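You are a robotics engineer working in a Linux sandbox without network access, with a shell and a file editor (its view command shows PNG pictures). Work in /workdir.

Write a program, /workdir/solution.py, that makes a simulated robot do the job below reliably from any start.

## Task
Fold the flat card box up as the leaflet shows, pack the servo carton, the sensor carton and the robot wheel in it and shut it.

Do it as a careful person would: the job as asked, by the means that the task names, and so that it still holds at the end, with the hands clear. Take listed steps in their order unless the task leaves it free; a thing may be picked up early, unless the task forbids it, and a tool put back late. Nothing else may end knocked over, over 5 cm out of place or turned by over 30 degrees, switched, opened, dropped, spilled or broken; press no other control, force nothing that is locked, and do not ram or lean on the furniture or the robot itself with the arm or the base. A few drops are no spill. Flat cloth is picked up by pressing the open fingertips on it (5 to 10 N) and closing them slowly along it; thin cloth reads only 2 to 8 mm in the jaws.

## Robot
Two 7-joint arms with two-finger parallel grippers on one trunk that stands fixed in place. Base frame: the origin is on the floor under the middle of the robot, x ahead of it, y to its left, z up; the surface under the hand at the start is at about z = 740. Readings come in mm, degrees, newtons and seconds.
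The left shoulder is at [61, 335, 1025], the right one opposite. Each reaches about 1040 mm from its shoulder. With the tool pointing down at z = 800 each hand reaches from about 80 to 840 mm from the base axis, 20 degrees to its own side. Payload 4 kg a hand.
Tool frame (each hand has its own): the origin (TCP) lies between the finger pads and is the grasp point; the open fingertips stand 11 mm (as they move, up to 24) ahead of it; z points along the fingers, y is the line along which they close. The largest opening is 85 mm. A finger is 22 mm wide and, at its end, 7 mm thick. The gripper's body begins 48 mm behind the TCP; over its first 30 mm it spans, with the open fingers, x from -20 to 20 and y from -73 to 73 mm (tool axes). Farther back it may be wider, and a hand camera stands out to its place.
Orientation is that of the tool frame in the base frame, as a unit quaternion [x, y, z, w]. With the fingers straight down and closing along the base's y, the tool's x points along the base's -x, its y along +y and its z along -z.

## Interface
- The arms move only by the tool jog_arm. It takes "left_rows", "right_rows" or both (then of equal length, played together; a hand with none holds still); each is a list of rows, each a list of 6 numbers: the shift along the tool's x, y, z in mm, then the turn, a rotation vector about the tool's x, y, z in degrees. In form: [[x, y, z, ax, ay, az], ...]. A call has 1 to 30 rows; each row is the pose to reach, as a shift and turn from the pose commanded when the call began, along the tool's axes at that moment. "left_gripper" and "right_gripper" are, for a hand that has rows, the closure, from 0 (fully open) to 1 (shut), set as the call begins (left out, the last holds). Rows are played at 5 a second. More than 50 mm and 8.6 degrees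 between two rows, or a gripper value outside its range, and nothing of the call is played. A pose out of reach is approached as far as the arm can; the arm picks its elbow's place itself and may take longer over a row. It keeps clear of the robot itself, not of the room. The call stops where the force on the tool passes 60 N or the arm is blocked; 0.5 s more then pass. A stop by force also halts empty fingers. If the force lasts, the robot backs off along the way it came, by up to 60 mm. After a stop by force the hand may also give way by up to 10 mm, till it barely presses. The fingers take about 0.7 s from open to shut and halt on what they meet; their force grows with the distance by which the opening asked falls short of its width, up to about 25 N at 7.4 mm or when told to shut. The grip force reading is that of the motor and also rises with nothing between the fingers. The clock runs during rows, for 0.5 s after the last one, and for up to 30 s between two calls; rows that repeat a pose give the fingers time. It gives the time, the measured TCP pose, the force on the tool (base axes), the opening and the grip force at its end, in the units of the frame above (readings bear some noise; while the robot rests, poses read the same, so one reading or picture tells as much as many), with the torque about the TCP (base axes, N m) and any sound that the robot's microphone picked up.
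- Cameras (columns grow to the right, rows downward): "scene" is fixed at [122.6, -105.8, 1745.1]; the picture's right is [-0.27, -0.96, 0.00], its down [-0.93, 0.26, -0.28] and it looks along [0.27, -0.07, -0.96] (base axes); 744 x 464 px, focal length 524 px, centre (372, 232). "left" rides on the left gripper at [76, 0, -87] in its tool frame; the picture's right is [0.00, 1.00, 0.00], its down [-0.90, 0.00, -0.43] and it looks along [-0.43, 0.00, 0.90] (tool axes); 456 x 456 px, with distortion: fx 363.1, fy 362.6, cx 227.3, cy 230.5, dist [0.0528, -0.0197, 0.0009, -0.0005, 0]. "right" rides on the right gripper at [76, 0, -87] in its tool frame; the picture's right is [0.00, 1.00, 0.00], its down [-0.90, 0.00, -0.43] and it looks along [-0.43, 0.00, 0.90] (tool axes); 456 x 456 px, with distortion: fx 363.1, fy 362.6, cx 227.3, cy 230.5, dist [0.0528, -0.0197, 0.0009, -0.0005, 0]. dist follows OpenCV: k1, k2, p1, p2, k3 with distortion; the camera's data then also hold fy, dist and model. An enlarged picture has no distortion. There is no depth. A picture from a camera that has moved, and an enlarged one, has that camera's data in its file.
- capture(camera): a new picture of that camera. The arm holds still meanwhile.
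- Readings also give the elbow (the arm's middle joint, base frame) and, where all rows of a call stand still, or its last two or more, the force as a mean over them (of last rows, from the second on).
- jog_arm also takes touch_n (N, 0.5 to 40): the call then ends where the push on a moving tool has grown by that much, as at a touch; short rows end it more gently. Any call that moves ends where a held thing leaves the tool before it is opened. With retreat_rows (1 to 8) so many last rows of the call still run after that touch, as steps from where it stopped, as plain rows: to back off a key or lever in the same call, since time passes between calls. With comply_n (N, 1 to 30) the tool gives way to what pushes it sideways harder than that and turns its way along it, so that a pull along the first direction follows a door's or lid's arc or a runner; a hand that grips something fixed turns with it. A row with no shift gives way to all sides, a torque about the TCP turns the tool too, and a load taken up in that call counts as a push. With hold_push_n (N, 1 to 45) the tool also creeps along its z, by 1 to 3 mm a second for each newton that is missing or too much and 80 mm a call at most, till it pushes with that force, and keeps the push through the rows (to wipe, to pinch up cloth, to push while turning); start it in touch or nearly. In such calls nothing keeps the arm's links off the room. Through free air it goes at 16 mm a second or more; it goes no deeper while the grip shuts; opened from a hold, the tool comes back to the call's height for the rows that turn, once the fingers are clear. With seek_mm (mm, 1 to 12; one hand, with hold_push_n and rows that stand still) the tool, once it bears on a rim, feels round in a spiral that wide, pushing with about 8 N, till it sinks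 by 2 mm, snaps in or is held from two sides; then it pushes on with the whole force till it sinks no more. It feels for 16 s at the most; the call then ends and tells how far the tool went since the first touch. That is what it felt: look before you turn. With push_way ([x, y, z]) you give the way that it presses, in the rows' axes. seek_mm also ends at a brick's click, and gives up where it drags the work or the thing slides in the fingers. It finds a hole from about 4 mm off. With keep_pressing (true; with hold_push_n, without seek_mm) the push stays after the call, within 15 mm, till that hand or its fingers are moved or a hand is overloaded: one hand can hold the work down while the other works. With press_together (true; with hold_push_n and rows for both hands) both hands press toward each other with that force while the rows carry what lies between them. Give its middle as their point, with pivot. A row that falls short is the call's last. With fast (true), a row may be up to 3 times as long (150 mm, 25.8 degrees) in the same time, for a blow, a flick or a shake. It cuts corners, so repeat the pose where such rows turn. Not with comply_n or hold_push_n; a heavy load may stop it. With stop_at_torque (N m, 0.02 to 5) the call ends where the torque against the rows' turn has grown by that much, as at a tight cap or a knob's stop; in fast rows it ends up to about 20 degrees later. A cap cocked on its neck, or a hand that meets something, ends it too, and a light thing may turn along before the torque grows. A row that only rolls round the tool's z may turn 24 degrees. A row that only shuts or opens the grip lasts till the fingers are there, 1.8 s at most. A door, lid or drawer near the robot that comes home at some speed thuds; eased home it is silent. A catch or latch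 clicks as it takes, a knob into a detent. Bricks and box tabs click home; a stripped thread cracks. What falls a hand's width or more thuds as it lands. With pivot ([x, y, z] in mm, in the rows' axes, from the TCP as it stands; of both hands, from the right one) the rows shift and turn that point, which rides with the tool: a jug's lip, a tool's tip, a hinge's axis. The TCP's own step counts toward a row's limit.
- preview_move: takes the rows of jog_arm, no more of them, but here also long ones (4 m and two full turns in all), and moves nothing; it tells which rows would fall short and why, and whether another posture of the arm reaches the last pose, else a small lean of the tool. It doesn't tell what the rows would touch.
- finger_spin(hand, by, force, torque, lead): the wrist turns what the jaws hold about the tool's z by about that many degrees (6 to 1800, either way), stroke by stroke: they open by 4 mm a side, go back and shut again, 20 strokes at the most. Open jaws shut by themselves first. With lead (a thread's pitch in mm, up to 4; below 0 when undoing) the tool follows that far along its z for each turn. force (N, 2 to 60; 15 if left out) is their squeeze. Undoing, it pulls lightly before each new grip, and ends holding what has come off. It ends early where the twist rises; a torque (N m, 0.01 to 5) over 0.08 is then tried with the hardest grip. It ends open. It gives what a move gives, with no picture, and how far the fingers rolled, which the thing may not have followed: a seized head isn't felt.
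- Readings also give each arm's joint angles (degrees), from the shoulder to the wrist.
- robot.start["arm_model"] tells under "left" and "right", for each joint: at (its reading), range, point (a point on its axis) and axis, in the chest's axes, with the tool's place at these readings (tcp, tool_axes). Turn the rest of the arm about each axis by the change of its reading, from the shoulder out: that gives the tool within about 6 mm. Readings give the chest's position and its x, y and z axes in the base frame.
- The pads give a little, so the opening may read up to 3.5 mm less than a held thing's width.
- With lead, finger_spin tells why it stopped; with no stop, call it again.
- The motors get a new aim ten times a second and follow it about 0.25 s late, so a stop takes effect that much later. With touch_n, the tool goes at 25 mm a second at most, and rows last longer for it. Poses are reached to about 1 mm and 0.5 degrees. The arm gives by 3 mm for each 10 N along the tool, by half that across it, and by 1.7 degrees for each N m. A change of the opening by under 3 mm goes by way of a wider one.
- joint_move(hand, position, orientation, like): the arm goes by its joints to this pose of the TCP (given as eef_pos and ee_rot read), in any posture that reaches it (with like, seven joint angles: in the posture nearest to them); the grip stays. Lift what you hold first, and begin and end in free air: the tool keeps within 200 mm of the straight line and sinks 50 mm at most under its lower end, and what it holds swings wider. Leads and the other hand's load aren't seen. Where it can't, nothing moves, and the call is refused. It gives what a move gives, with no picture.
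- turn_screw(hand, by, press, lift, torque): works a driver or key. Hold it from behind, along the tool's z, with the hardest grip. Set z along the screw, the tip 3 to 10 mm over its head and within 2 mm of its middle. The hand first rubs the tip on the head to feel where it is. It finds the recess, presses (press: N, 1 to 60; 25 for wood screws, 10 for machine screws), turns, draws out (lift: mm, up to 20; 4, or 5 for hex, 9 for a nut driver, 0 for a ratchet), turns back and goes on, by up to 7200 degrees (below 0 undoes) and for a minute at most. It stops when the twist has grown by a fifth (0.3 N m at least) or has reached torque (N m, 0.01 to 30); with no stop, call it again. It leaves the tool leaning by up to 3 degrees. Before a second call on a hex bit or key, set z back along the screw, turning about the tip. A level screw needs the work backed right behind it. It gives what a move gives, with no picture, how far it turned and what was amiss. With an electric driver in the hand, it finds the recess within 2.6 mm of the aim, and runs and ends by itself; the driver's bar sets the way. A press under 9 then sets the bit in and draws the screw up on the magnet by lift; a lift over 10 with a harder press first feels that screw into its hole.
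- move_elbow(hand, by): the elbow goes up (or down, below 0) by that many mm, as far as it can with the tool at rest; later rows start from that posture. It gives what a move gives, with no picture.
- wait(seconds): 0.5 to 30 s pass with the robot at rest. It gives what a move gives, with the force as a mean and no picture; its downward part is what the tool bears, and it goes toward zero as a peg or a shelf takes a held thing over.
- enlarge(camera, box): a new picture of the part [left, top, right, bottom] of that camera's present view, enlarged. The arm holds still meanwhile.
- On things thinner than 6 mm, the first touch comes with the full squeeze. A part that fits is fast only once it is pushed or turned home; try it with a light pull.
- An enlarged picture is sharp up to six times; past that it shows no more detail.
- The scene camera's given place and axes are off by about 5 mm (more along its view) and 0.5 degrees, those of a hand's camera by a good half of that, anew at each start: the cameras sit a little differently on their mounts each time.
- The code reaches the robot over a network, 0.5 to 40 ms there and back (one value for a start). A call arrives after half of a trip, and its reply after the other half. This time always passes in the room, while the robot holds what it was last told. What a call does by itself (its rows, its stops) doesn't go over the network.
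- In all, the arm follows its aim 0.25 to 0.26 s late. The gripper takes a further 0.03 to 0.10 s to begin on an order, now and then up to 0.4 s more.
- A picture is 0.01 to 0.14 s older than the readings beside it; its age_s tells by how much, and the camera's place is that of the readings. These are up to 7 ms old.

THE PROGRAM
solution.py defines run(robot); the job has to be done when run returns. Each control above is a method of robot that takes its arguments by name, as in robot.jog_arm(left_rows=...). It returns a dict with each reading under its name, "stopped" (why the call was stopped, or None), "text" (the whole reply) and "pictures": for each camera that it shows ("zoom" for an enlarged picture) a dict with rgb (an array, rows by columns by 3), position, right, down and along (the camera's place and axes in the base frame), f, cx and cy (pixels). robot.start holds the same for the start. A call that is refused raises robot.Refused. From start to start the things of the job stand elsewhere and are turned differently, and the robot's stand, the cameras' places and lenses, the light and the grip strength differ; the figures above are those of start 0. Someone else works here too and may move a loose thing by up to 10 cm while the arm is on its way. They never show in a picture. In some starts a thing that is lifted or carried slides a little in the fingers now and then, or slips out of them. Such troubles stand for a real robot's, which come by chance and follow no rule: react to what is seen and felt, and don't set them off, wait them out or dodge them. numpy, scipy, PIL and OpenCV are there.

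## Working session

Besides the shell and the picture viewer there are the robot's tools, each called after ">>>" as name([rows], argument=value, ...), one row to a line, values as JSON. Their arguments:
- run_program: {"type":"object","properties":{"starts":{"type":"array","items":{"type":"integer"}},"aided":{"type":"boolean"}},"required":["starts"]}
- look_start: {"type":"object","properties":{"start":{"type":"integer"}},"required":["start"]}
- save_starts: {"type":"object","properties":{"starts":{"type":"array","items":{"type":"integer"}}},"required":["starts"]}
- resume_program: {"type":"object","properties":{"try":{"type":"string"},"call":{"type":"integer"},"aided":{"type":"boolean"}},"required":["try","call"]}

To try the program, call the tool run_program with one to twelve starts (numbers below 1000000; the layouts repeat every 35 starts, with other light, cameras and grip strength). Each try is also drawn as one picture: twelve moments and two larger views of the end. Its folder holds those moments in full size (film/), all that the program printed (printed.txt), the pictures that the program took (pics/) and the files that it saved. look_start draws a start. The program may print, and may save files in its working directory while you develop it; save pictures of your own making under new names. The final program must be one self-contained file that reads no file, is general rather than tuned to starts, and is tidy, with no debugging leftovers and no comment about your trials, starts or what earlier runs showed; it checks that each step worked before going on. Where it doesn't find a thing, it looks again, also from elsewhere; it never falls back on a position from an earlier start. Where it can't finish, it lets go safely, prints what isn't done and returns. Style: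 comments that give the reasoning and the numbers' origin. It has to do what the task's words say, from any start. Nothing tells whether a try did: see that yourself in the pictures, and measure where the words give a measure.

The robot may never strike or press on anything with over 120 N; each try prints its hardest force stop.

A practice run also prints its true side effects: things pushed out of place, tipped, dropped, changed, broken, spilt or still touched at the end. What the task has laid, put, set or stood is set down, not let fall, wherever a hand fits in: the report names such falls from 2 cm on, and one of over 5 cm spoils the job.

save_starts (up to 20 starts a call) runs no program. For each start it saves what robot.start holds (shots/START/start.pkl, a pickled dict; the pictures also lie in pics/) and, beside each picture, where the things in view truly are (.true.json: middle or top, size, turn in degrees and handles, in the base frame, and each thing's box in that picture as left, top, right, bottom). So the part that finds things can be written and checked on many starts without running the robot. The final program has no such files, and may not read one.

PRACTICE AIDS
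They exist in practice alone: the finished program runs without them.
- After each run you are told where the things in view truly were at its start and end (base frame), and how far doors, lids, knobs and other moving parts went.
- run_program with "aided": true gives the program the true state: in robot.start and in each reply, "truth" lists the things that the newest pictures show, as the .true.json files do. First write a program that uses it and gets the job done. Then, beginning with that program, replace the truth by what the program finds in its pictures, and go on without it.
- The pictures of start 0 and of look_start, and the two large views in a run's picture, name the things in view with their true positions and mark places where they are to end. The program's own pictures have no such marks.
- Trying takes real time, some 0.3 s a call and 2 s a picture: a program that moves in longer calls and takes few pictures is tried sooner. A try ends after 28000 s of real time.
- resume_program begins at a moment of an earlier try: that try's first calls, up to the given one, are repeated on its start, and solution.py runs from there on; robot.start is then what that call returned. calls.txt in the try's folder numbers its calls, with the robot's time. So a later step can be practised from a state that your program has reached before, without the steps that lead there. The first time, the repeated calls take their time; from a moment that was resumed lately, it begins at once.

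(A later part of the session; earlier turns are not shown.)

```bash
cd /workdir && sed -n 521,1000p solution.py
```

```text
    def posture(self, place, axes):
        """Joint angles with the elbow up and a little outward, which leaves room for the other arm."""
        side = 1 if self.name == "left" else -1
        wrist = place - WRIST * axes[:, 2] - self.shoulder
        swing = np.degrees(np.arctan2(-side * wrist[1], wrist[0]))
        roll = wrap(-np.degrees(np.arctan2(side * axes[1, 0], axes[0, 0])) - swing)
        best = (-np.inf, None)
        for elbow in (-20, -35, -5, -50, 10):
            angles = self.solve(vec(swing + 0.6 * elbow, 40, elbow, 85, -0.6 * elbow, 55, roll), place, axes)
            if angles is not None:
                angles[6] = wrap(angles[6])
                margin = np.minimum(angles - self.limits[:, 0], self.limits[:, 1] - angles)
                if margin[3] > 0 and np.delete(margin, 3).min() > 15:  # the elbow's bend is not free
                    return angles
                if margin.min() > best[0]:
                    best = (margin.min(), angles)
        return best[1]

    def upright(self, place, camera_yaw):
        """Tool axes pointing down, leaning just enough to keep the wrist within its reach."""
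        outward = place[:2] - self.shoulder[:2]
        span, rise = np.linalg.norm(outward), place[2] + WRIST - self.shoulder[2]
        shift = np.clip(span, *np.sqrt(np.maximum(np.square(REACH) - rise ** 2, 0))) - span
        return pointing_down(heading(camera_yaw), outward / span * np.degrees(shift / WRIST))

    def command_for(self, spot):
        """The pose to command so that the tool, giving under the spot's load, comes to the spot."""
        place = spot.place - spot.axes @ spot.point
        if not spot.load.any():
            return place, spot.axes
        angles = self.solve(self.angles, place, spot.axes)
        jacobian = self.forward(self.angles if angles is None else angles)[2]
        wrench = np.r_[spot.load, np.cross(spot.axes @ spot.point, spot.load)]
        give = jacobian @ (JOINT_GIVE * (jacobian.T @ wrench))
        give += np.r_[spot.axes @ (TOOL_GIVE * (spot.load @ spot.axes)), TOOL_TWIST * wrench[3:]]
        return place - give[:3], Rotation.from_rotvec(-give[3:]).as_matrix() @ spot.axes


class Arms:
    """Moves both hands through spots of the base frame, and takes pictures."""

    def __init__(self, robot):
        self.robot = robot
        self.hands = {name: Hand(name, robot.start) for name in ("left", "right")}
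        self.mounts = {camera: np.zeros(6) for camera in self.hands}
        self.clicks = 0  # heard so far; only the inner wall's tabs click

    def __getitem__(self, name):
        return self.hands[name]

    def call(self, control, **arguments):
        try:
            reply = getattr(self.robot, control)(**arguments)
        except self.robot.Refused as refusal:
            raise Snag(f"{control} was refused: {refusal}") from None
        if "left_eef_pos" in reply:
            for hand in self.hands.values():
                hand.read(reply)
        self.clicks += str(reply.get("heard", "")).count("click")
        return reply

    def view(self, camera):
        return View(self.call("capture", camera=camera)["pictures"][camera], camera, self.mounts[camera])

    def swing(self, name, spot):
        """Go by the joints. Long turns by rows let the posture drift into a joint's limit."""
        hand = self.hands[name]
        place, axes = hand.command_for(spot)
        angles = hand.posture(place, axes)
        if angles is None:
            raise Snag(f"the {name} hand cannot reach {place.round()}")
        reply = self.call("joint_move", hand=name, position=place.tolist(),
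                          orientation=Rotation.from_matrix(axes).as_quat().tolist(), like=angles.tolist())
        hand.aim = hand.pose if reply["stopped"] else (place, axes)
        if reply["stopped"]:
            raise Snag(reply["stopped"])

    def move(self, speed=200.0, dwell=0.0, width=None, touch=None, carrying=False, slack=4.0, **ways):
        """Lead each named hand through its list of spots, in step, at up to speed mm/s.

        width is the opening for those hands, slack how far they may fall short where an arm is at
        its limit or would meet the other. Gives True if the move ended early at a touch.
        """
        paths = {name: [self.hands[name].aim] for name in ways}
        for leg in range(max(map(len, ways.values()))):
            ends = {name: self.hands[name].command_for(way[min(leg, len(way) - 1)]) for name, way in ways.items()}
            legs = {name: (*paths[name][-1], place - paths[name][-1][0], rotation_between(paths[name][-1][1], axes))
                    for name, (place, axes) in ends.items()}
            # Rows come five a second and may turn 8.6 degrees; 6 leaves room to go on after a stop.
            count = max(max(np.linalg.norm(shift) * 5 / speed, np.degrees(np.linalg.norm(spin)) / 6, 1)
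                        for _, _, shift, spin in legs.values())
            for share in np.linspace(0, 1, int(np.ceil(count)) + 1)[1:]:
                for name, (place, axes, shift, spin) in legs.items():
                    paths[name].append((place + shift * share, axes @ Rotation.from_rotvec(spin * share).as_matrix()))
        paths = {name: path[1:] + path[-1:] * round(dwell * 5) for name, path in paths.items()}
        options = {} if touch is None else {"touch_n": touch}
        if width is not None:
            options.update({f"{name}_gripper": 1 - width / OPENING for name in ways})
        return self.play(paths, options, carrying, slack)

    def play(self, paths, options, carrying, slack):
        stops = 0
        while any(paths.values()):
            rows = {}
            for name, path in paths.items():
                place, axes = self.hands[name].aim
                rows[f"{name}_rows"] = [np.r_[(p - place) @ axes, np.degrees(rotation_between(axes, a))].tolist()
                                        for p, a in path[:30]]
            reply = self.call("jog_arm", **rows, **options)
            stop, played = reply["stopped"], 30
            short = {}
            for name, path in paths.items():
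                hand, aim = self.hands[name], path[:30][-1]
                short[name] = np.linalg.norm(aim[0] - hand.pose[0]) * (f"{name} hand out of reach" in reply["text"])
                hand.aim = hand.pose if stop or short[name] > 4 else aim
            if not stop and max(short.values()) > slack:
                raise Snag(f"the {max(short, key=short.get)} hand fell short")
            if stop and "as much as was asked" in stop:
                return True
            if stop:
                # Card that slides between open fingers is reported like a dropped thing: go on.
                stops += 1
                if carrying or "left the tool" not in stop or stops > 3:
                    raise Snag(stop)
                row = re.search(r"row (\d+)", stop)
                played = int(row.group(1)) - 1 if row else 0
            paths = {name: path[played:] for name, path in paths.items()}
        return False

    def stay(self, name, width, dwell=0.2):
        self.move(width=width, dwell=dwell, **{name: [Spot(*self.hands[name].aim)]})

    def lift(self, height):
        """Raise the hands straight up until their TCPs are at least this far over the table."""
        aims = {name: hand.aim for name, hand in self.hands.items()}
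        ways = {name: [Spot(vec(*place[:2], TABLE_Z + height), axes)]
                for name, (place, axes) in aims.items() if place[2] < TABLE_Z + height - 2}
        if ways:
            self.move(speed=150, slack=20, **ways)

    def hover(self, **spots):
        """Take both hands, open, to spots well over the table: up, across in step, then round."""
        goals = {name: self.hands[name].command_for(spot) for name, spot in spots.items()}
        away = [name for name, (place, axes) in goals.items() if np.linalg.norm(place - self.hands[name].aim[0]) > 15
                or np.linalg.norm(rotation_between(axes, self.hands[name].aim[1])) > 0.1]
        self.lift(HOVER + 30)
        ways = {}
        for name, (place, _) in goals.items():
            hand = self.hands[name]
            ways[name] = [Spot(place, hand.upright(place, hand.camera_yaw)) if name in away else Spot(*hand.aim)]
        self.move(width=OPENING, slack=np.inf, **ways)
        for name in away:
            self.swing(name, spots[name])


# ---------------------------------------------------------------- where to work and to set things down

BLANK_MIDDLE = (0.0, 60.0)
BLANK_RIM = np.concatenate([samples[::2, 0, :2] for samples in EDGE_SAMPLES.values()] + FLAT_BLANK)
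PANEL_MIDDLES = {name: (outline.min(axis=0) + outline.max(axis=0)) / 2 for name, outline in zip(PANELS, FLAT_BLANK)
                 if np.ptp(outline, axis=0).min() > 2 * TIP_HALF}

# Places of the box frame that the folding needs. Wrists: (x, y, height) at each hand's extremes.
WRISTS = {"left": [(165, 0, 334), (-150, -100, 356), (0, -420, 255), (150, 215, 334), (-60, 0, 334),
                   (55, 205, 534), (0, 110, 500)],
          "right": [(-165, 0, 334), (-116, 0, 534), (150, 100, 356), (-150, 215, 334), (0, 350, 334),
                    (0, 295, 277)]}
PRESSED = [(75, 65), (-75, 65), (75, -65), (-75, -65), (0, -120), (55, 215), (-55, 215)]
LIFTED_EDGES = [(144.7, 0), (-144.7, 0), (0, -FRONT_EDGE), (131.7, 215), (-131.7, 215), (0, 332.5)]
# The far hand's camera reaches 258 mm out, but 100 mm up, where the leaflet has leaned 45 mm back.
HAND_ROOM = [(-215, -45), (-215, 45), (-202, 170), (-202, 260), (-180, -110), (-180, 110), (0, 380)]
FINGER_ROOM = [rectangle(-172, 172, -16, 16), rectangle(-160, 160, 199, 231), rectangle(-16, 16, -222, 360)]

# Outline of the gripper's body and camera in the tool's (x, y), from the task's figures.
HAND_OUTLINE = [(20, 73), (-20, 73), (-20, -73), (20, -73), (-48, 0), (70, 48), (70, -48), (100, 25), (100, -25)]
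FINGER_THICKNESS = 13.0
GRASP_SLACK = 14.0  # the jaws open this much wider than a part: five times the error of sight
GRASP_YAWS = (-170, 110)  # the left hand can turn its camera through these without unwinding its wrist


def part_outline(name, pose=(0, 0, 0)):
    length, width, _ = PARTS[name]
    if name == WHEEL:
        return placed(heading(np.arange(0, 360, 20)).T * length / 2, pose)
    return placed(edge_samples(rectangle(-length / 2, length / 2, -width / 2, width / 2), 8.0)[:, 0, :2], pose)


def jaws_outline(span, pose=(0, 0, 0)):
    """What the open fingers cover when they take a thing that is span wide between them."""
    half = (span + GRASP_SLACK) / 2 + FINGER_THICKNESS
    return placed(rectangle(-TIP_HALF, TIP_HALF, -half, half), pose)


class Table:
    """Maps of the table: how far each cell lies inside its edges, and how far from foreign things."""

    def __init__(self, views, box, parts, shoulders):
        self.box, self.shoulders = box, shoulders
        own = box.outlines() + [np.insert(part_outline(name, pose), 2, TABLE_Z + z, axis=1)
                                for name, pose in parts.items() for z in np.linspace(0, PARTS[name][2], 4)]
        green, bare = np.zeros((2, *MAP_SHAPE), bool)
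        for view in views:
            green |= view.from_above(view.table) > 0.9
            # Shrinking each view's free part keeps thin leads on the map though the views differ a little.
            free = view.table | morphed(view.silhouette(own), cv2.MORPH_DILATE, 13)
            bare |= view.from_above(morphed(free, cv2.MORPH_ERODE, 5)) > 0.9
        _, labels, stats, _ = cv2.connectedComponentsWithStats(morphed(green, cv2.MORPH_OPEN, 3))
        cells = MAP_POINTS[(labels > 0) & (stats[labels, cv2.CC_STAT_AREA] > 300)]
        if not len(cells):
            raise Snag("the table is not in sight")
        top = on_map([cv2.convexHull(cells.astype(np.float32))[:, 0]])  # the hull spans what covers it
        self.inside = distance_to(~top) - distance_to(top)
        foreign = morphed((self.inside > 20) & ~bare, cv2.MORPH_OPEN, 3)
        # A wall with a ledge stands behind the table, so its back 80 mm are out of bounds too.
        back = (self.inside < 80) & (np.gradient(cv2.blur(self.inside, (5, 5)), CELL, axis=1) < -0.6)
        blocked = (foreign > 0) | back
        self.room = distance_to(blocked | (np.linalg.norm(MAP_POINTS, axis=2) < 60))  # with the robot's own column
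        # Up to this x the left hand can turn any way: its outline reaches 103 mm from its axis.
        self.aisle = MAP_POINTS[blocked & (MAP_POINTS[..., 1] > -250)][:, 0].min(initial=900) - 110

    def work_flaws(self, poses):
        """By how many mm in all the box at these poses misses what the folding needs."""
        flaws = excess(20 - read_map(self.inside, placed(PRESSED, poses)))
        flaws += excess(5 - read_map(self.room, placed(HAND_ROOM, poses))) * 3
        flaws += excess(20 - read_map(self.room, placed(BLANK_RIM[::12], poses)))
        # A finger lifts an edge from the table's level, so the table's own edge must not be just there.
        inside = read_map(self.inside, placed(LIFTED_EDGES, poses))
        flaws += excess(np.minimum(14 - inside, inside + 18))
        for name, wrists in WRISTS.items():
            wrists, shoulder = np.array(wrists, float), self.shoulders[name]
            span = np.hypot(np.linalg.norm(placed(wrists[:, :2], poses) - shoulder[:2], axis=-1),
                            TABLE_Z + wrists[:, 2] - shoulder[2])
            flaws += excess(REACH[0] - span) + excess(span - REACH[1])
        return flaws

    def work_places(self):
        """Poses for the box, best first: square to the robot, its floor midway between the shoulders."""
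        grid = np.meshgrid(np.arange(320, 580, 6.0), np.arange(-60, 90, 6.0), np.arange(140, 221, 4.0))
        poses = np.stack(grid, axis=-1).reshape(-1, 3)
        # The flaws at nearby poses count too, as the blank is slid only to within a few mm.
        flaws = sum(self.work_flaws(poses + (dx, dy, 0)) for dx, dy in ((6, 0), (-6, 0), (0, 6), (0, -6))) / 4
        cost = flaws + 0.3 * abs(poses[:, 2] - 180) + 0.05 * abs(poses[:, 1] - 10) + 0.02 * abs(poses[:, 0] - 400)
        chosen = []
        for pose in poses[np.argsort(cost)[:600]]:
            if all(np.linalg.norm(pose[:2] - other[:2]) > 15 for other in chosen):
                chosen.append(pose)
        return chosen

    def slide_tips(self, poses, places):
        """At which of these places the left and the right fingertip best press to slide the blank, and their flaws."""
        paths = placed(places, poses)
        flaws = excess(np.stack([25 - read_map(self.inside, paths).min(axis=0),
                                 100 - read_map(self.room, paths).min(axis=0)], axis=1))
        left, right = (flaws + np.maximum(np.linalg.norm(paths - shoulder[:2], axis=2).max(axis=0) - 690, 0)
                       for shoulder in self.shoulders.values())
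        # The hands stay side by side. The table's friction acts at a pressed panel's corners, so
        # fingertips that are close together lack the leverage to turn the blank.
        abreast = (paths[:, :, None, 1] - paths[:, None, :, 1]).min(axis=0)
        apart = np.linalg.norm(places[:, None] - places, axis=2)
        flaws = left[:, None] + right + np.maximum(170 - abreast, 0) + 0.05 * np.maximum(380 - apart, 0)
        pair = np.unravel_index(np.argmin(flaws - 0.001 * abreast), flaws.shape)
        return places[list(pair)], flaws[pair]

    def slide_step(self, pose, goal):
        """The next stretch of a slide: the poses on it, and the two fingertips' places on the blank."""
        def middle(of):
            return placed([BLANK_MIDDLE], of)[0]

        shift, spin = middle(goal) - middle(pose), wrap(goal[2] - pose[2])
        most = min(1, 40 / max(abs(spin), 1), 250 / max(np.linalg.norm(shift), 1))
        least_room = min(20, read_map(self.room, placed(BLANK_RIM, [pose, goal])).min())
        raised = self.box.raised()
        places = np.array([place for name, place in PANEL_MIDDLES.items() if name not in raised or name == "floor"])
        options = []
        for share in most * vec(1, 0.6, 0.3, 0):
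            for detour in range(0 if share else 40, 200, 10):  # toward the robot, away from the leaflet
                along = np.linspace(0, 1, 12)[:, None]
                yaws = pose[2] + spin * share * along
                middles = middle(pose) + (shift * share - (detour, 0)) * along
                poses = np.hstack([placed([np.negative(BLANK_MIDDLE)], np.hstack([middles, yaws]))[:, 0], yaws])
                tips, flaw = self.slide_tips(poses, places)
                flaw += excess(least_room - read_map(self.room, placed(BLANK_RIM, poses)).min(axis=1))
                options.append((10 * flaw + detour + 200 * (1 - share / most), poses, tips))
        return min(options, key=lambda option: option[0])[1:]

    def swept(self, pose, goal):
        """Distance to all that the blank passes over on its way, and that the fingers need there."""
        outlines = [placed(outline, goal) for outline in FLAT_BLANK + FINGER_ROOM]
        for _ in range(12):
            poses, _ = self.slide_step(pose, goal)
            outlines += [placed(outline, pose) for pose in poses for outline in FLAT_BLANK]
            pose = poses[-1]
            if gap(pose, goal) < 2:
                break
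        return distance_to(morphed(on_map(outlines), cv2.MORPH_CLOSE, 5) > 0)

    def grasp_flaws(self, name, span, poses, parts):
        """By how many mm the hand, at a part (x, y, yaw of the camera), comes too near other things."""
        walls = distance_to(on_map(self.box.raised().values()))
        others = distance_to(on_map([part_outline(other, pose) for other, pose in parts.items() if other != name]))
        jaws = jaws_outline(span)
        fingers = np.concatenate([jaws, jaws * (1, 0.75)])
        flaws = excess(12 - read_map(np.minimum(walls, others), placed(fingers, poses)))
        # With a wall between its fingers the hand would carry the box off.
        between = np.concatenate([jaws * (1, share) for share in np.linspace(0, 1, 12)])
        flaws = np.where(read_map(walls, placed(between, poses)).min(axis=-1) < CELL, np.inf, flaws)
        for share in (0, 0.33, 0.67):  # at the part, and on its way out to the aisle
            on_way = np.array(poses, float)
            on_way[..., 0] -= share * np.maximum(on_way[..., 0] - self.aisle, 0)
            flaws += excess(12 - read_map(self.room, placed(HAND_OUTLINE, on_way)))
        return flaws

    def best_grasp(self, name, parts):
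        """The flaws of the best way to take a part, the camera's yaw, and the span of the jaws.

        A carton is taken by its ends only if its sides are hemmed in.
        """
        (x, y, yaw), (length, width, _) = parts[name], PARTS[name]
        ways = [(width, np.arange(-150.0, 91, 15), 0)] if name == WHEEL else [
            (width, wrap(yaw + vec(0, 180)), 0), (length, wrap(yaw + vec(90, 270)), 20)]
        options = []
        for span, yaws, penalty in ways:
            poses = np.array([(x, y, yaw) for yaw in yaws if GRASP_YAWS[0] <= yaw <= GRASP_YAWS[1]])
            flaws = self.grasp_flaws(name, span, poses, parts) + penalty
            best = np.argmin(flaws + 0.01 * abs(abs(poses[:, 2]) - 90))  # it is packed at a yaw of +-90
            options.append((flaws[best], poses[best, 2], span))
        return min(options)

    def parking(self, name, span, parts, swept, yaw=0.0):
        """The hand's pose for setting a part down clear of the blank and of the others, and its flaws."""
        shoulder, width = self.shoulders["left"], PARTS[name][1]
        cells = MAP_POINTS[::2, ::2][((self.inside > 28) & (swept > 28) & (self.room > 28))[::2, ::2]]
        cells = cells[np.linalg.norm(cells - shoulder[:2], axis=1) < REACH[1] + 30]
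        if not len(cells):
            return None, np.inf
        poses = np.concatenate([np.insert(cells, 2, angle, axis=1) for angle in range(-150, 91, 30)])
        flaws, lying = self.grasp_flaws(name, span, poses, parts), poses
        if span != width:  # the next time it has to be taken by its sides
            lying = poses + (0, 0, 90)
            flaws += np.minimum(*[self.grasp_flaws(name, width, poses + (0, 0, spin), parts) for spin in (90, -90)])
        taken = distance_to(on_map([outline for other, pose in parts.items() if other != name
                                    for outline in (part_outline(other, pose), jaws_outline(PARTS[other][1], pose))]))
        rim = placed(part_outline(name), lying)
        for distances, margin in ((self.inside, 12), (swept, 20), (self.room, 12), (taken, 16)):
            flaws += np.maximum(margin - read_map(distances, rim).min(axis=1), 0) * 2
        # Filling the room from its far left leaves most for the next part. The table's very edge,
        # the arm's full stretch and a long turn from the grasp's yaw are second best.
        reach = np.linalg.norm(poses[:, :2] - shoulder[:2], axis=1)
        best = np.argmin(flaws - 0.01 * (poses[:, 0] + poses[:, 1]) + 0.05 * np.maximum(reach - 670, 0)
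                         + 0.04 * np.maximum(65 - read_map(self.inside, poses), 0) + 0.003 * abs(poses[:, 2] - yaw))
        return poses[best], flaws[best]

    def next_in_the_way(self, parts, swept, margin=12):
        """Of the parts that the blank or the fingers would meet, the one that is easiest to take."""
        names = [name for name, pose in parts.items() if read_map(swept, part_outline(name, pose)).min() < margin]
        return min(names, key=lambda name: self.best_grasp(name, parts)[0], default=None)

    def choose_work_place(self, pose, parts):
        """The best of the work places that leave room for the parts."""
        options = []
        for goal in self.work_places()[:8]:
            swept, after, flaws = self.swept(pose, goal), dict(parts), self.work_flaws(goal)
            for _ in parts:
                name = self.next_in_the_way(after, swept)
                if name and flaws < np.inf:
                    after[name], flaw = self.parking(name, PARTS[name][1], after, swept)
                    flaws += flaw
                    if after[name] is None:
                        break
            options.append((flaws + 2 * len(options), goal))
            if flaws < 4:
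                break
        return min(options, key=lambda option: option[0])[1]


# ---------------------------------------------------------------- keeping track of things

LOOK_HEIGHT = 254.0      # TCP over the table: clear of the open box, and half the blank fills a picture
LOOKOUT_HEIGHT = 410.0   # from here two pictures cover the table's width
# (hand, x, y, yaw of its camera). Each camera looks from two sides, which shows its mount's error.
LOOKOUTS = [("right", 330, -300, 180), ("left", 330, 150, 180), ("right", 450, -350, -90), ("left", 450, 130, 90)]
MORE_LOOKOUTS = [("left", 480, 150, 0), ("left", 420, 100, -90), ("left", 400, 0, 180)]
GOOD_FIT = 0.6     # least share of the box's border that a fit must explain
PART_MISFIT = 4.5  # a part's blob fits within 3.5 mm, other things of its colour are off by 6 or more


class Scene:
    """What is known of the table, the box and the parts, and the looks that keep it up to date."""

    def __init__(self, arms):
        self.arms = arms
        self.box = self.table = None
        self.parts = {}
        self.in_sight = set()  # the parts that the latest look has shown

    def look_from(self, name, x, y, yaw):
        self.arms.swing(name, Spot(vec(x, y, TABLE_Z + LOOKOUT_HEIGHT), pointing_down(heading(yaw))))
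        self.arms.stay(name, width=OPENING)
        return self.arms.view(name)

    def survey(self):
        """Find the blank and the parts, and map the table."""
        views = [self.look_from(*lookout) for lookout in LOOKOUTS]
        for lookout in [None] + MORE_LOOKOUTS:
            if lookout:
                views.append(self.look_from(*lookout))
            self.box = Box(search_box(views, FLAT_BLANK, range(-180, 180, 3)))
            if fit_box(self.box, views, calibrate=True) > GOOD_FIT and self.note_parts(views) == set(PARTS):
                shoulders = {name: hand.shoulder for name, hand in self.arms.hands.items()}
                self.table = Table(views, self.box, self.parts, shoulders)
                return
        raise Snag("the blank or a part is not in sight")

    def note_parts(self, views):
        """Take up the poses of the parts that these views show, and give their names."""
        self.in_sight = set()
        for name in PARTS:
            spots = [spot for view in views for spot in spot_part(view, name)]
            pose, misfit = min(spots, key=lambda spot: spot[1], default=(None, np.inf))
            if misfit < PART_MISFIT:
                self.parts[name] = pose
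                self.in_sight.add(name)
        return self.in_sight

    def search_part(self, name):
        for lookout in LOOKOUTS[1::2] + MORE_LOOKOUTS:
            if name in self.note_parts([self.look_from(*lookout)]):
                return
        raise Snag(f"the {name} is not in sight")

    def look(self, *goals):
        """Measure the box's place, and the creases named in goals, from where the hands are.

        Each goal is a set of angles that has just been worked toward; how far it has come is
        judged first, since a fit only finds what is near its start.
        """
        box, views = self.box, [self.arms.view(name) for name in self.arms.hands]
        known = dict(box.state)

        def measure():
            for _ in range(3):  # the angles are judged anew if the box turns out to have moved
                before = box.pose
                for goal in goals:
                    stages = {share: {name: known[name] + share * (angle - known[name]) for name, angle in goal.items()}
                              for share in np.linspace(1, 0, 11)}
                    # Card against a card-coloured ground shows no difference, so the goal is favoured,
                    # by about half of the pixels that the smallest panel covers.
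                    share = max(stages, key=lambda share: agreement(box, views, stages[share]) + 600 * share)
                    box.state.update(stages[share])
                quality = fit_box(box, views, list(dict.fromkeys(name for goal in goals for name in goal)))
                if gap(box.pose, before) < 4:
                    break
            return quality > GOOD_FIT

        def search():
            box.state.update(known, x=0, y=0, yaw=0)
            pose = search_box(views, [outline[:, :2] for outline in box.outlines()],
                              known["yaw"] + np.arange(-60, 61, 3))
            box.state.update(zip(("x", "y", "yaw"), pose))
            return measure()

        if not (measure() or search()):
            views += [self.look_from(*lookout) for lookout in LOOKOUTS]
            if not search():
                box.state.update(known)
                raise Snag("the box is not in sight")
        self.note_parts(views)
        return views


# ---------------------------------------------------------------- carrying the parts

GRIP_HEIGHT = 29.0  # TCP over what a part lies on: the fingertips stay 7 mm above that
SAG = 20.0  # a part can slide down this far before it leaves the fingers
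# Places on the box's floor. The wings come down at x = +-80 and the flap at y = -68, and there has
# to be room for a finger on both sides of each part.
SLOTS = {"servo carton": (-34, -30), "sensor carton": (38, -28), WHEEL: (0, 38)}
```

```bash
cd /workdir && sed -n 1001,1145p solution.py; echo ......; sed -n 1200,1565p solution.py
```

```text
class Carrier:
    """The left hand's work with the parts. A grasp is a pose (x, y, yaw of the hand's camera)."""

    def __init__(self, scene):
        self.scene, self.arms, self.hand = scene, scene.arms, scene.arms["left"]
        self.span = OPENING     # of the part that is being handled, between the jaws
        self.unsettled = set()  # parts that have been taken up and not yet set down properly

    def at(self, grasp, height):
        place = vec(grasp[0], grasp[1], TABLE_Z + height)
        return Spot(place, self.hand.upright(place, grasp[2]))

    def here(self):
        return vec(*self.hand.aim[0][:2], self.hand.camera_yaw)

    def in_aisle(self, grasp):
        """The hand comes to things beside the leaflet straight from the front, and leaves so too."""
        return vec(min(grasp[0], self.scene.table.aisle), *grasp[1:])

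    def withdraw(self):
        self.arms.lift(HOVER)
        self.arms.move(left=[self.at(self.in_aisle(self.here()), LOOK_HEIGHT)])

    def sees(self, name):
        self.arms.stay("left", width=OPENING)
        return name in self.scene.note_parts([self.arms.view("left")])

    def holds(self):
        return abs(self.hand.width - self.span) < 5  # the pads give by up to 3.5 mm

    def planned_grasp(self, name):
        flaws, yaw, self.span = self.scene.table.best_grasp(name, self.scene.parts)
        if flaws == np.inf:
            raise Snag(f"the {name} lies too near a wall of the box")
        return vec(*self.scene.parts[name][:2], yaw)

    def approach(self, name):
        """Come over a part and see it there, since it may have been moved; gives the grasp."""
        searched = False
        for _ in range(3):
            planned = self.planned_grasp(name)
            self.withdraw()
            if self.arms["right"].aim[0][1] > planned[1] - 180:  # the other hand would be in the way
                self.scene.look_from(*LOOKOUTS[2])
            self.arms.swing("left", self.at(self.in_aisle(planned), LOOK_HEIGHT))
            self.arms.move(width=OPENING, left=[self.at(planned, HOVER)])
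            # Glare can wash a part out from just this side. Then the look from elsewhere has to do:
            # it is good to 6 mm, and the jaws open 7 mm wider on each side.
            if not self.sees(name) and not searched:
                self.withdraw()
                self.scene.search_part(name)
                searched = True
                continue
            x, y, yaw = self.scene.parts[name]
            twist = 0 if name == WHEEL else wrap(4 * (yaw - planned[2])) / 4
            if np.hypot(x - planned[0], y - planned[1]) < 10 and abs(twist) < 15:
                return vec(x, y, planned[2] + twist)
        raise Snag(f"the {name} is not where it was seen")

    def take(self, name, grasp):
        self.arms.move(width=self.span + GRASP_SLACK, left=[self.at(grasp, GRIP_HEIGHT + WALL_TOP)])
        self.arms.move(touch=4, left=[self.at(grasp, GRIP_HEIGHT)])
        if self.hand.pose[0][2] > TABLE_Z + GRIP_HEIGHT + 8:  # the pads would have less than 5 mm of it
            raise Snag(f"the fingers met something beside the {name}")
        self.arms.stay("left", width=0, dwell=0.8)
        if not self.holds():
            raise Snag(f"the fingers missed the {name}")
        self.unsettled.add(name)

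    def carry(self, name, start, goal):
        corners = [start, self.in_aisle(start), self.in_aisle(goal), goal]
        route = np.concatenate([np.linspace(a, b, int(np.ceil(np.linalg.norm((b - a) * (1, 1, 5)) / 30)) + 1)[1:]
                                for a, b in zip(corners, corners[1:])])
        route = np.vstack([start, route])
        # The part goes just over whatever is within 90 mm of it, so that a slip is only a short fall.
        others = [part_corners(other, pose) for other, pose in self.scene.parts.items() if other != name]
        tops = np.concatenate([self.scene.box.edges()[:, 0], *others])
        near = np.linalg.norm(route[:, None, :2] - tops[:, :2], axis=2) < 90
        heights = GRIP_HEIGHT + SAG + np.where(near, tops[:, 2] - TABLE_Z, CARD).max(axis=1)
        self.arms.move(speed=160, carrying=True, left=list(map(self.at, route, heights)))
        if not self.holds():
            raise Snag(f"the {name} has slipped out")

    def set_down(self, name, grasp):
        self.arms.move(touch=3, carrying=True, left=[self.at(grasp, GRIP_HEIGHT - 6)])
        if self.hand.pose[0][2] > TABLE_Z + GRIP_HEIGHT + 18:
            raise Snag(f"the {name} has met something on its way down")
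        self.unsettled.remove(name)

    def bring(self, name, choose_goal):
        """Take a part and set it down at choose_goal(grasp); if that fails, put it back."""
        try:
            grasp = self.approach(name)
            goal = choose_goal(grasp)
            self.take(name, grasp)
            try:
                self.carry(name, grasp, goal)
                self.set_down(name, goal)
            except Snag:
                if self.holds():
                    self.carry(name, vec(*self.here()[:2], goal[2] + wrap(self.here()[2] - goal[2])), grasp)
                    self.set_down(name, grasp)
                raise
        finally:
            self.arms.stay("left", width=min(max(self.hand.width, self.span) + 10, OPENING), dwell=0.4)
            self.arms.lift(HOVER)
            seen = self.sees(name)
            self.withdraw()
        if not seen:
            self.scene.search_part(name)
        if np.linalg.norm(self.scene.parts[name][:2] - goal[:2]) > 12:
            raise Snag(f"the {name} does not lie where it should")

    def parking(self, name, swept, grasp):
        goal, flaws = self.scene.table.parking(name, self.span, self.scene.parts, swept, grasp[2])
        if flaws == np.inf:
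            raise Snag(f"there is no room for the {name}")
        return goal

    def park(self, name, swept):
        self.bring(name, partial(self.parking, name, swept))

    def slot(self, name):
        return placed([SLOTS[name]], self.scene.box.pose)[0]

    def unpacked(self):
        """The parts that have not been set in their slots, the nearest first: it may be in another's."""
        distances = {name: np.linalg.norm(pose[:2] - self.slot(name)) for name, pose in self.scene.parts.items()}
        return sorted((name for name in PARTS if distances[name] > 12 or name in self.unsettled), key=distances.get)

    def pack(self, name):
        """The fingers close across the box, so a carton's long side lies from front to back."""
        def choose_goal(grasp):
            if self.span != PARTS[name][1]:  # held by its ends, it first goes where its sides are free
                return self.parking(name, distance_to(on_map(self.scene.box.outlines())), grasp)
            yaws = wrap(self.scene.box.pose[2] + vec(90, -90))
            yaw = min(yaws, key=lambda yaw: abs(yaw - grasp[2]) + 360 * (yaw > GRASP_YAWS[1]))
            return vec(*self.slot(name), yaw)

        self.bring(name, choose_goal)


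# ---------------------------------------------------------------- folding

NEAR, FAR, FRONT, BACK = vec(1, 0), vec(-1, 0), vec(0, -1), vec(0, 1)
......
                raise Snag(f"the {name} hand does not bear on the card")
            yield
        finally:
            self.lead(name, at(z), at(z + 8), speed=50, most=np.inf)
            self.lead(name, at(max(ABOVE, z + 12)))

    def stroke(self, hinge, way):
        """Spots for a finger that works a panel from outside: (mm out from the crease, height)."""
        def at(out, z, lean=0.0, push=0.0):
            return self.tip(*(hinge + way * out), z, way, lean, edge=-1, load=(*(way * push), 0))
        return at

    def pry(self, name, hinge, way, length):
        """Raise a flat panel's edge by friction, so far that it stays off the table.

        Gives the crease's place as the finger has felt it.
        """
        at, low = self.stroke(hinge, way), -2.0  # poses are good to 1 mm, so this is on the table
        self.lead(name, at(length + 5, ABOVE), at(length + 5, 8))
        self.lead(name, at(length + 5, low), speed=25)
        for _ in range(3):
            spot = at(length, low, push=PRY_FORCE)
            self.lead(name, spot, speed=25, dwell=0.4)
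            hand, outward = self.arms[name], self.box.axes @ (*way, 0)
            hinge = hinge + way * ((hand.pose[0] + hand.pose[1] @ spot.point - spot.place) @ outward)
            at = self.stroke(hinge, way)
            if hand.force @ outward > 0.75 * PRY_FORCE:
                break
        else:
            raise Snag("the finger does not find the card's edge")
        # As yet only the tip's corner bears on the edge, and it would slip over a steep panel. After
        # a small lift the creases' friction keeps the edge 1 to 3 mm up, against the finger's face.
        self.lead(name, at(length, 6, push=PRY_FORCE), at(length + 4, 6), speed=20)
        self.lead(name, at(length + 4, low), speed=25)
        self.lead(name, at(length, low, push=PRY_FORCE), speed=25)
        self.lead(name, *[at(*length * heading(angle), push=PRY_FORCE) for angle in (4, 10, 20, 30)],
                  at(*length * heading(40), push=PRY_FORCE - 3), speed=length / 5 + 5, dwell=0.4)
        self.lead(name, at(*length * heading(25)), at(length + 6, length / 5), speed=40)
        return hinge

    def bend(self, name, panel, hinge, way, length, over, dwell):
        """Fold a panel of the flat card up and on to the angle over, and let it spring back."""
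        if self.box.state[panel] < 8:
            hinge = self.pry(name, hinge, way, length)
        else:
            self.lead(name, self.stroke(hinge, way)(length + 6, ABOVE))
        at = self.stroke(hinge, way)
        # The tip goes under the raised edge and pushes the panel upright with its face. Leaning
        # out by 10 degrees keeps the finger's thicker link off the card.
        self.lead(name, at(length + 6, 3), speed=60)
        path = [at(length - 6, 3),
                *[at(*(length * heading(angle) - (6, 10)), lean) for angle, lean in ((25, 2), (35, 5), (45, 10))],
                at(0, 24, 10)]
        for angle in np.linspace(100, over, 7):  # then it presses on the panel 8 mm inside its edge
            c, s = heading(angle)
            path.append(at((length - 8) * c + 1.5 * s - 2, min(1.5 + (length - 8) * s - 1.5 * c, 24 + (angle - 90) / 3),
                           min(10, (180 - angle) / 3)))
        self.lead(name, *path, speed=28, dwell=dwell)  # a crease sets more while it is held
        self.lead(name, at(-15, 32, 10), at(30, 32, 10), at(30, ABOVE), speed=75)

    def inspect(self, *goals):
        """Look at the box from right over it; a second time if it has moved, to miss nothing."""
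        angles = {name: self.box.state[name] for goal in goals for name in goal}
        for _ in range(2):
            before = self.box.pose
            self.box.state.update(angles)
            self.stand_by()
            self.scene.look(*goals)
            if gap(self.box.pose, before) < 12:
                break
        self.seen = True

    def work(self, action, slack, *goals):
        """Do a step of the leaflet and check it. The first crease of each goal is the one judged."""
        def pending():
            return [name for name, angle in (next(iter(goal.items())) for goal in goals)
                    if abs(self.box.state[name] - angle) > slack]

        if not self.seen:
            self.inspect(*goals)
        if pending():
            self.seen = False
            try:
                action(pending())
            finally:
                self.inspect(*goals)
        if pending():
            raise Snag(", ".join(f"the {name} is at {self.box.state[name]:.0f} degrees" for name in pending()))

    # ---- bringing the blank to its place

    def slide(self, poses, tips):
        """Drag the blank with two fingertips; they grip it better than the table does."""
        def spots(pose, z, press=0.0, before=None):
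            """Both fingertips at a pose of the blank; friction holds them back toward the pose before."""
            places = np.insert(placed(tips, pose), 2, TABLE_Z + z, axis=1)
            back = placed(tips, pose if before is None else before) - places[:, :2]
            drag = TABLE_FRICTION * back / np.maximum(np.linalg.norm(back, axis=1, keepdims=True), 0.5)
            return {name: Spot(place, self.arms[name].upright(place + (0, 0, TIP), yaw),
                               point=vec(0, 0, TIP), load=press * vec(*pull, 1))
                    for name, yaw, place, pull in zip(("left", "right"), (90, -90), places, drag)}

        def through(*stops, **options):
            self.arms.move(**options, **{name: [stop[name] for stop in stops] for name in stops[0]})

        self.arms.hover(**spots(poses[0], LOOK_HEIGHT - TIP))
        self.scene.look()
        if np.linalg.norm(placed(tips, self.box.pose) - placed(tips, poses[0]), axis=1).max() > 12:
            return  # it has been moved; the way has to be planned anew
        through(spots(poses[0], 14), width=0)
        through(spots(poses[0], ON_CARD), spots(poses[0], ON_CARD, SLIDE_FORCE), speed=35, dwell=0.2)
        try:
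            self.box.state.update(zip(("x", "y", "yaw"), poses[-1]))
            through(*[spots(pose, ON_CARD, SLIDE_FORCE, before) for before, pose in zip(poses, poses[1:])],
                    speed=35, dwell=0.4)  # much faster and they skid
            through(spots(poses[-1], ON_CARD), spots(poses[-1], 10), speed=25)
        finally:
            self.arms.hover(**spots(poses[-1], LOOK_HEIGHT - TIP))
            self.scene.look()

    def calibrate(self):
        """See the flat blank from two sides with each camera, which fixes it and the mounts to 1 mm."""
        self.stand_by()
        views = self.scene.look()
        self.stand_by(NEAR, FAR)
        if fit_box(self.box, views + [self.arms.view(name) for name in HOME], calibrate=True) < GOOD_FIT:
            raise Snag("the pictures of the blank do not agree")

    # ---- the leaflet's steps

    def fold_pair(self, pending, kind, crease, y, length, over):
        """Fold the sides or the wings. The other hand holds in line with the push, or the card spins."""
        self.stand_by(NEAR, FAR)
        for side, way, folder, holder, end in (("near", NEAR, "left", "right", BACK),
                                               ("far", FAR, "right", "left", FRONT)):
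            if f"{side} {kind}" in pending:
                # The holder leans toward its own shoulder, which keeps the forearms apart; its
                # tip then stands on a corner, 2 mm lower than its middle.
                hold, aside = way[0] * (30 - crease), 15 * end
                self.arms.move(width=0, **{folder: [self.tip(way[0] * (crease + length + 16), y, 140, way)],
                                           holder: [self.tip(hold, y + 35 * end[1], 140, -way, aside=aside)]})
                with self.pinned(holder, hold, y, -way, z=ON_CARD + 2, aside=aside):
                    self.bend(folder, f"{side} {kind}", vec(way[0] * crease, y), way, length, over, dwell=4)

    def fold_sides(self):
        # Bent to 165 degrees a side springs back to 90; its ears meet the floor and are bent outward.
        goals = [{f"{side} side": 90, f"{side} front ear": -35, f"{side} back ear": -35} for side in ("near", "far")]
        self.work(lambda pending: self.fold_pair(pending, "side", HALF_WIDTH, 0, WALL, 165), 20, *goals)

    @contextmanager
    def floor_pinned(self, left=FRONT):
        """The right hand holds the floor, leaning out of the way of the left one at the front."""
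        self.stand_by(left)
        self.lead("right", self.tip(0, 60, 100, BACK, 25, edge=1), width=0)
        with self.pinned("right", 0, 60, BACK, 25):
            yield

    def lean_sides(self, sides, start, end):
        """Push sides with a finger that goes from x = start to end. Their creases' friction lets
        them stay anywhere between about 80 and 91 degrees."""
        with self.floor_pinned():
            for sx in (1 if side.startswith("near") else -1 for side in sides):
                above, clear, pushed = (self.tip(sx * x, -45, z, FRONT)
                                        for x, z in ((start, ABOVE), (start, 32), (end, 32)))
                self.lead("left", above, clear, speed=150, width=0, most=8)
                self.lead("left", pushed, speed=30, dwell=0.6)
                self.lead("left", clear, above, speed=75)

    def sweep_ears(self, name, camera, pending):
        """Lead a finger round each ear's crease, 38 mm out, from outside it to 170 degrees."""
        for side, sx in (("near", 1), ("far", -1)):
            def at(angle, z=22.0):
                crease = vec(sx * (HALF_WIDTH + CARD / 2), camera[1] * EAR_CREASE)
                c, s = heading(angle)
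                along, normal = vec(-sx * s, camera[1] * c), vec(sx * c, camera[1] * s)
                finger = CARD / 2 + FINGER_THICKNESS * abs(c) + TIP_HALF * abs(s)
                return self.tip(*(crease + 38 * along + finger * normal), z, camera)

            if any(ear.startswith(side) for ear in pending):  # an ear gives way to 3 N
                self.lead(name, at(-70, ABOVE), at(-70), speed=125, most=8)
                self.lead(name, *map(at, range(-55, 171, 15)), speed=60, dwell=2, most=10)
                self.lead(name, *map(at, range(140, 59, -20)), at(60, ABOVE), speed=125)

    def fold_ears(self):
        def action(pending):
            # A side has to lean out a little, or its ears' lower corners dig into the card below.
            upright = [side for side in ("near side", "far side") if self.box.state[side] > 85]
            if upright:
                self.lean_sides(upright, 60, 88)
            self.stand_by()
            for end, folder, holder, camera, y, lean, force in (("back", "right", "left", BACK, -120, 15, 25),
                                                                ("front", "left", "right", FRONT, 60, 25, HOLD_FORCE)):
                ears = [ear for ear in pending if end in ear]
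                if ears:
                    self.arms.move(width=0, **{folder: [self.tip(0, camera[1] * 140, 100, camera)],
                                               holder: [self.tip(0, y, 100, -camera, lean, edge=1)]})
                    with self.pinned(holder, 0, y, -camera, lean, force=force):
                        self.sweep_ears(folder, camera, ears)

        # An ear that is halfway in is pushed home by the wall that comes up behind it.
        self.work(action, 45, *[{f"{side} {end} ear": 88, f"{side} side": 80}
                                for side in ("near", "far") for end in ("front", "back")])

    def square_sides(self):
        """Stand the sides upright again; while they lean out, the ears' tops would jam the front wall."""
        self.work(lambda sides: self.lean_sides(sides, 126, 100), 4, {"near side": 91}, {"far side": 91})

    def roll_front(self):
        """Raise the front wall and roll its top and the inner wall over the ears."""
        def action(_):
            hinge, length = vec(0, -HALF_DEPTH), FRONT_EDGE - HALF_DEPTH
            with self.floor_pinned():
                self.lead("left", self.stroke(hinge, FRONT)(length + 6, 120), width=0)
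                if self.box.state["front wall"] < 8:
                    hinge = self.pry("left", hinge, FRONT, length)
                at = self.stroke(hinge, FRONT)
                self.lead("left", at(length + 6, 5), speed=80)
                rise = [at(*(length * heading(angle) - (5, 15)), lean)
                        for angle, lean in ((20, 2), (30, 5), (45, 10), (60, 10), (75, 10))]
                self.lead("left", at(length - 6, 5), *rise, at(0, 93, 5), speed=40)
                # This path stays on the inner wall as it swings down, until the tabs meet the floor.
                roll = [(-15, 91), (-32, 86), (-42, 76), (-48, 66), (-52, 56), (-54, 46),
                        (-54, 36), (-50, 26), (-51, 16), (-47, 6), (-42, 6)]
                self.lead("left", *[at(*point) for point in roll], speed=22, dwell=1.5)
                self.lead("left", at(-46, 20), at(-42, 110), speed=50)

        self.work(action, 15, {"front wall": 52, "wall top": 57, "inner wall": 35})

    def press_tabs(self):
        """Press on the wall's top, in the middle and then over each tab, until both tabs have clicked."""
        for x in (0, 50, -50):
            if self.arms.clicks < 2:
                self.lead("left", self.tip(x, -75, ABOVE, FAR), width=0, dwell=0.4)
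                with self.pinned("left", x, -75, FAR, z=WALL_TOP - 1, force=22):
                    pass
        if self.arms.clicks < 2:
            raise Snag("the tabs have not clicked home")

    def lock_front(self):
        """Pinch the inner wall against the front wall, then press the tabs down into their slots."""
        def jaws(width, *points, **options):
            """Lead the outer finger's pad through (y, z, lean toward the front)."""
            self.lead("left", *[self.tip(0, y, z, FAR)._replace(axes=self.box.axes @ pointing_down(FAR, FRONT * lean),
                                                                point=vec(0, -width / 2, fingertips_ahead(width)))
                                for y, z, lean in points], width=width, **options)

        def action(_):
            with self.floor_pinned(FAR):
                # The jaws straddle the roll, stand the front wall up, and turn upright as they come
                # down, so that the inner finger wipes the inner wall down to the floor.
                jaws(58, (-160, 90, 30), (-150, 50, 52), (-122, 36, 52), speed=150)
                try:
                    jaws(52, (-100, 40, 50), (-79, 42, 50), speed=30, dwell=0.2)
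                    jaws(35, (-79, 45, 45), dwell=0.4)
                    jaws(35, (-79, 43, 20), (-79, 30, 17), (-79, 20, 10), (-80, 10, 4), (-81, 4, 0),
                         speed=20, dwell=0.4)
                    jaws(0, (-72, 6, 0), speed=15, dwell=0.8)
                    jaws(0, (-78, 7, 0), speed=15, dwell=1.5)
                    if self.arms["left"].width > 13:  # three layers of card are 9 to 10 mm
                        raise Snag("the inner wall is not home")
                finally:
                    self.arms.stay("left", width=min(self.arms["left"].width + 20, OPENING), dwell=0.6)
                    self.lead("left", self.tip(0, -78, 110, FAR), speed=100)
                self.press_tabs()

        self.work(action, 8, {"front wall": 90, "wall top": 90, "inner wall": 90})
        self.press_tabs()  # after a go that broke off, the wall may stand by friction alone
        # The lock holds these panels square; pictures show them only poorly.
        self.box.state.update(dict.fromkeys(("wall top", "inner wall", "near front ear", "far front ear"), 90.0))

    def on_tray(self, tilt, y, z):
        """Where a point (y, z) of the tray is when that is rocked back by tilt."""
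        c, s = heading(tilt)
        y, z = y - HALF_DEPTH, z - CARD / 2
        return HALF_DEPTH + y * c + z * s, CARD / 2 - y * s + z * c

    def raise_back(self):
        """Bend the back wall up against the tray. Pulling at the lid would bend the lid's own
        crease instead, so the wall is held flat and the tray is tipped up to it."""
        def at(tilt, out=0.0):
            return self.tip(0, *self.on_tray(tilt, -HALF_DEPTH - CARD / 2 - out, 22), FRONT, edge=-1)

        def action(_):
            self.stand_by()
            start = self.box.state["tilt"]
            self.arms.move(width=0, left=[self.tip(0, -100, 160, FRONT)],
                           right=[self.tip(0, 112, 100, BACK, 35, edge=1)])
            with self.pinned("right", 0, 112, BACK, 35):
                self.lead("left", at(start, 8))
                self.lead("left", at(start, -7), speed=25, dwell=0.2)  # the arm's give makes that about 7 N
                tilts = [tilt for tilt in (3, 8, 15, 22, 30, 40, 50, 60, 70, 80, 88, 92) if tilt > start]
                self.lead("left", *[at(tilt, -7) for tilt in tilts], speed=60, dwell=1.5)
                self.lead("left", *[at(tilt, -6) for tilt in (85, 75, 65, 55, 47)], at(47, 25), speed=75)

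        self.work(action, 12, {"back wall": 32, "tilt": 32})

    def fold_wings(self):
        # Bent to 168 degrees they rest at about 95. From 86 on they pass inside the sides.
        self.work(lambda pending: self.fold_pair(pending, "wing", LID_HALF_WIDTH, 215, WING, 168), 12,
                  {"near wing": 98}, {"far wing": 98}, {"back wall": 32, "tilt": 32})

    def fold_flap(self):
        """The flap is left at about 70 degrees: its spring against the inner wall keeps the lid shut."""
        def action(_):
            self.stand_by()
            self.arms.move(width=0, left=[self.tip(0, 180, 170, FRONT)],
                           right=[self.tip(0, FLAP_CREASE + FLAP + 16, 170, BACK)])
            with self.pinned("left", 0, 180, FRONT):
                self.bend("right", "flap", vec(0, FLAP_CREASE), BACK, FLAP, 120, dwell=3)

        self.work(action, 15, {"flap": 69}, {"back wall": 32, "tilt": 32})

    def lower_tray(self):
        """Rock the box onto its floor again, which lifts the lid off the table."""
        def action(_):
            self.stand_by()
            tilts = np.linspace(self.box.state["tilt"], 0, 5)
            path = [self.tip(0, *self.on_tray(tilt, -80, WALL_TOP + 1), FRONT) for tilt in tilts]
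            self.lead("left", path[0]._replace(place=path[0].place + (0, 0, 30)), width=0)
            self.lead("left", *path, speed=50, dwell=0.6)

        self.work(action, 5, {"tilt": 0, "back wall": 30})

    def shut_lid(self):
        def on_lid(opening, radius):
            """The right fingertip on the lid, when that is open by so many degrees."""
            c, s = heading(opening)
            return self.tip(0, HALF_DEPTH - radius * c + 1.5 * s, WALL + 1.5 + radius * s + 1.5 * c, BACK, 25, edge=-1)

        def behind(angle, radius, offset):
            """The same fingertip behind the back wall and the lid, while they swing up as one."""
            return self.tip(0, *((HALF_DEPTH, 1.5) + radius * heading(angle) + offset), BACK, 25, edge=-1)

        def tucker(y, z):
            return self.tip(0, y, z, FRONT, 15, edge=-1)

        def action(_):
            self.stand_by()
            start = self.box.state["back wall"] - 4
            self.arms.move(width=0, left=[self.tip(0, -78, 90, FRONT, 40, edge=1)],
                           right=[self.tip(0, 300, 220, BACK, 25, edge=-1), behind(start, 207, (14, -14))])
            # The left hand holds the front wall until the flap comes near it.
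            with self.pinned("left", 0, -78, FRONT, 40, z=WALL_TOP - 1, force=25):
                angles = [angle for angle in (26, 35, 45, 55, 65) if angle > start]
                self.lead("right", *[behind(angle, 207, (-9, -14)) for angle in angles], speed=75)
                self.lead("right", *[behind(*point, (1.5, 0)) for point in ((72, 175), (80, 155), (90, 135))], speed=60)
                self.lead("right", *[on_lid(*point) for point in ((75, 75), (60, 65), (48, 55), (35, 48))], speed=40)
            self.lead("left", self.tip(0, -135, 100, FRONT, 40, edge=1), speed=100)
            # With the lid 20 degrees open it pushes the flap in past the inner wall, and goes down with it.
            self.arms.move(speed=40, left=[tucker(-110, 105)], right=[on_lid(20, 45)])
            self.lead("left", tucker(-80, 97), tucker(-70, 88), tucker(-63, 84), speed=30, dwell=0.2)
            self.arms.move(speed=20, dwell=0.2, left=[tucker(-68, 64)], right=[on_lid(9, 45)])
            self.lead("left", tucker(-85, 70), tucker(-90, 120), speed=60)
            self.arms.move(speed=40, left=[self.tip(0, -72, 110, FRONT)], right=[on_lid(0, 45)])
            # The tip spans the lid's end and the wall's top, so the lid stops flush with that.
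            self.lead("left", *[self.tip(0, -72, WALL_TOP, FRONT, load=(0, 0, force)) for force in (0, 12)],
                      speed=30, dwell=6)
            self.arms.move(speed=50, left=[self.tip(0, -72, 90, FRONT)], right=[on_lid(40, 50)])

        self.work(action, 8, {"lid": 90, "back wall": 90, "flap": 88})


# ---------------------------------------------------------------- the job

GOES = 5  # at each step
```

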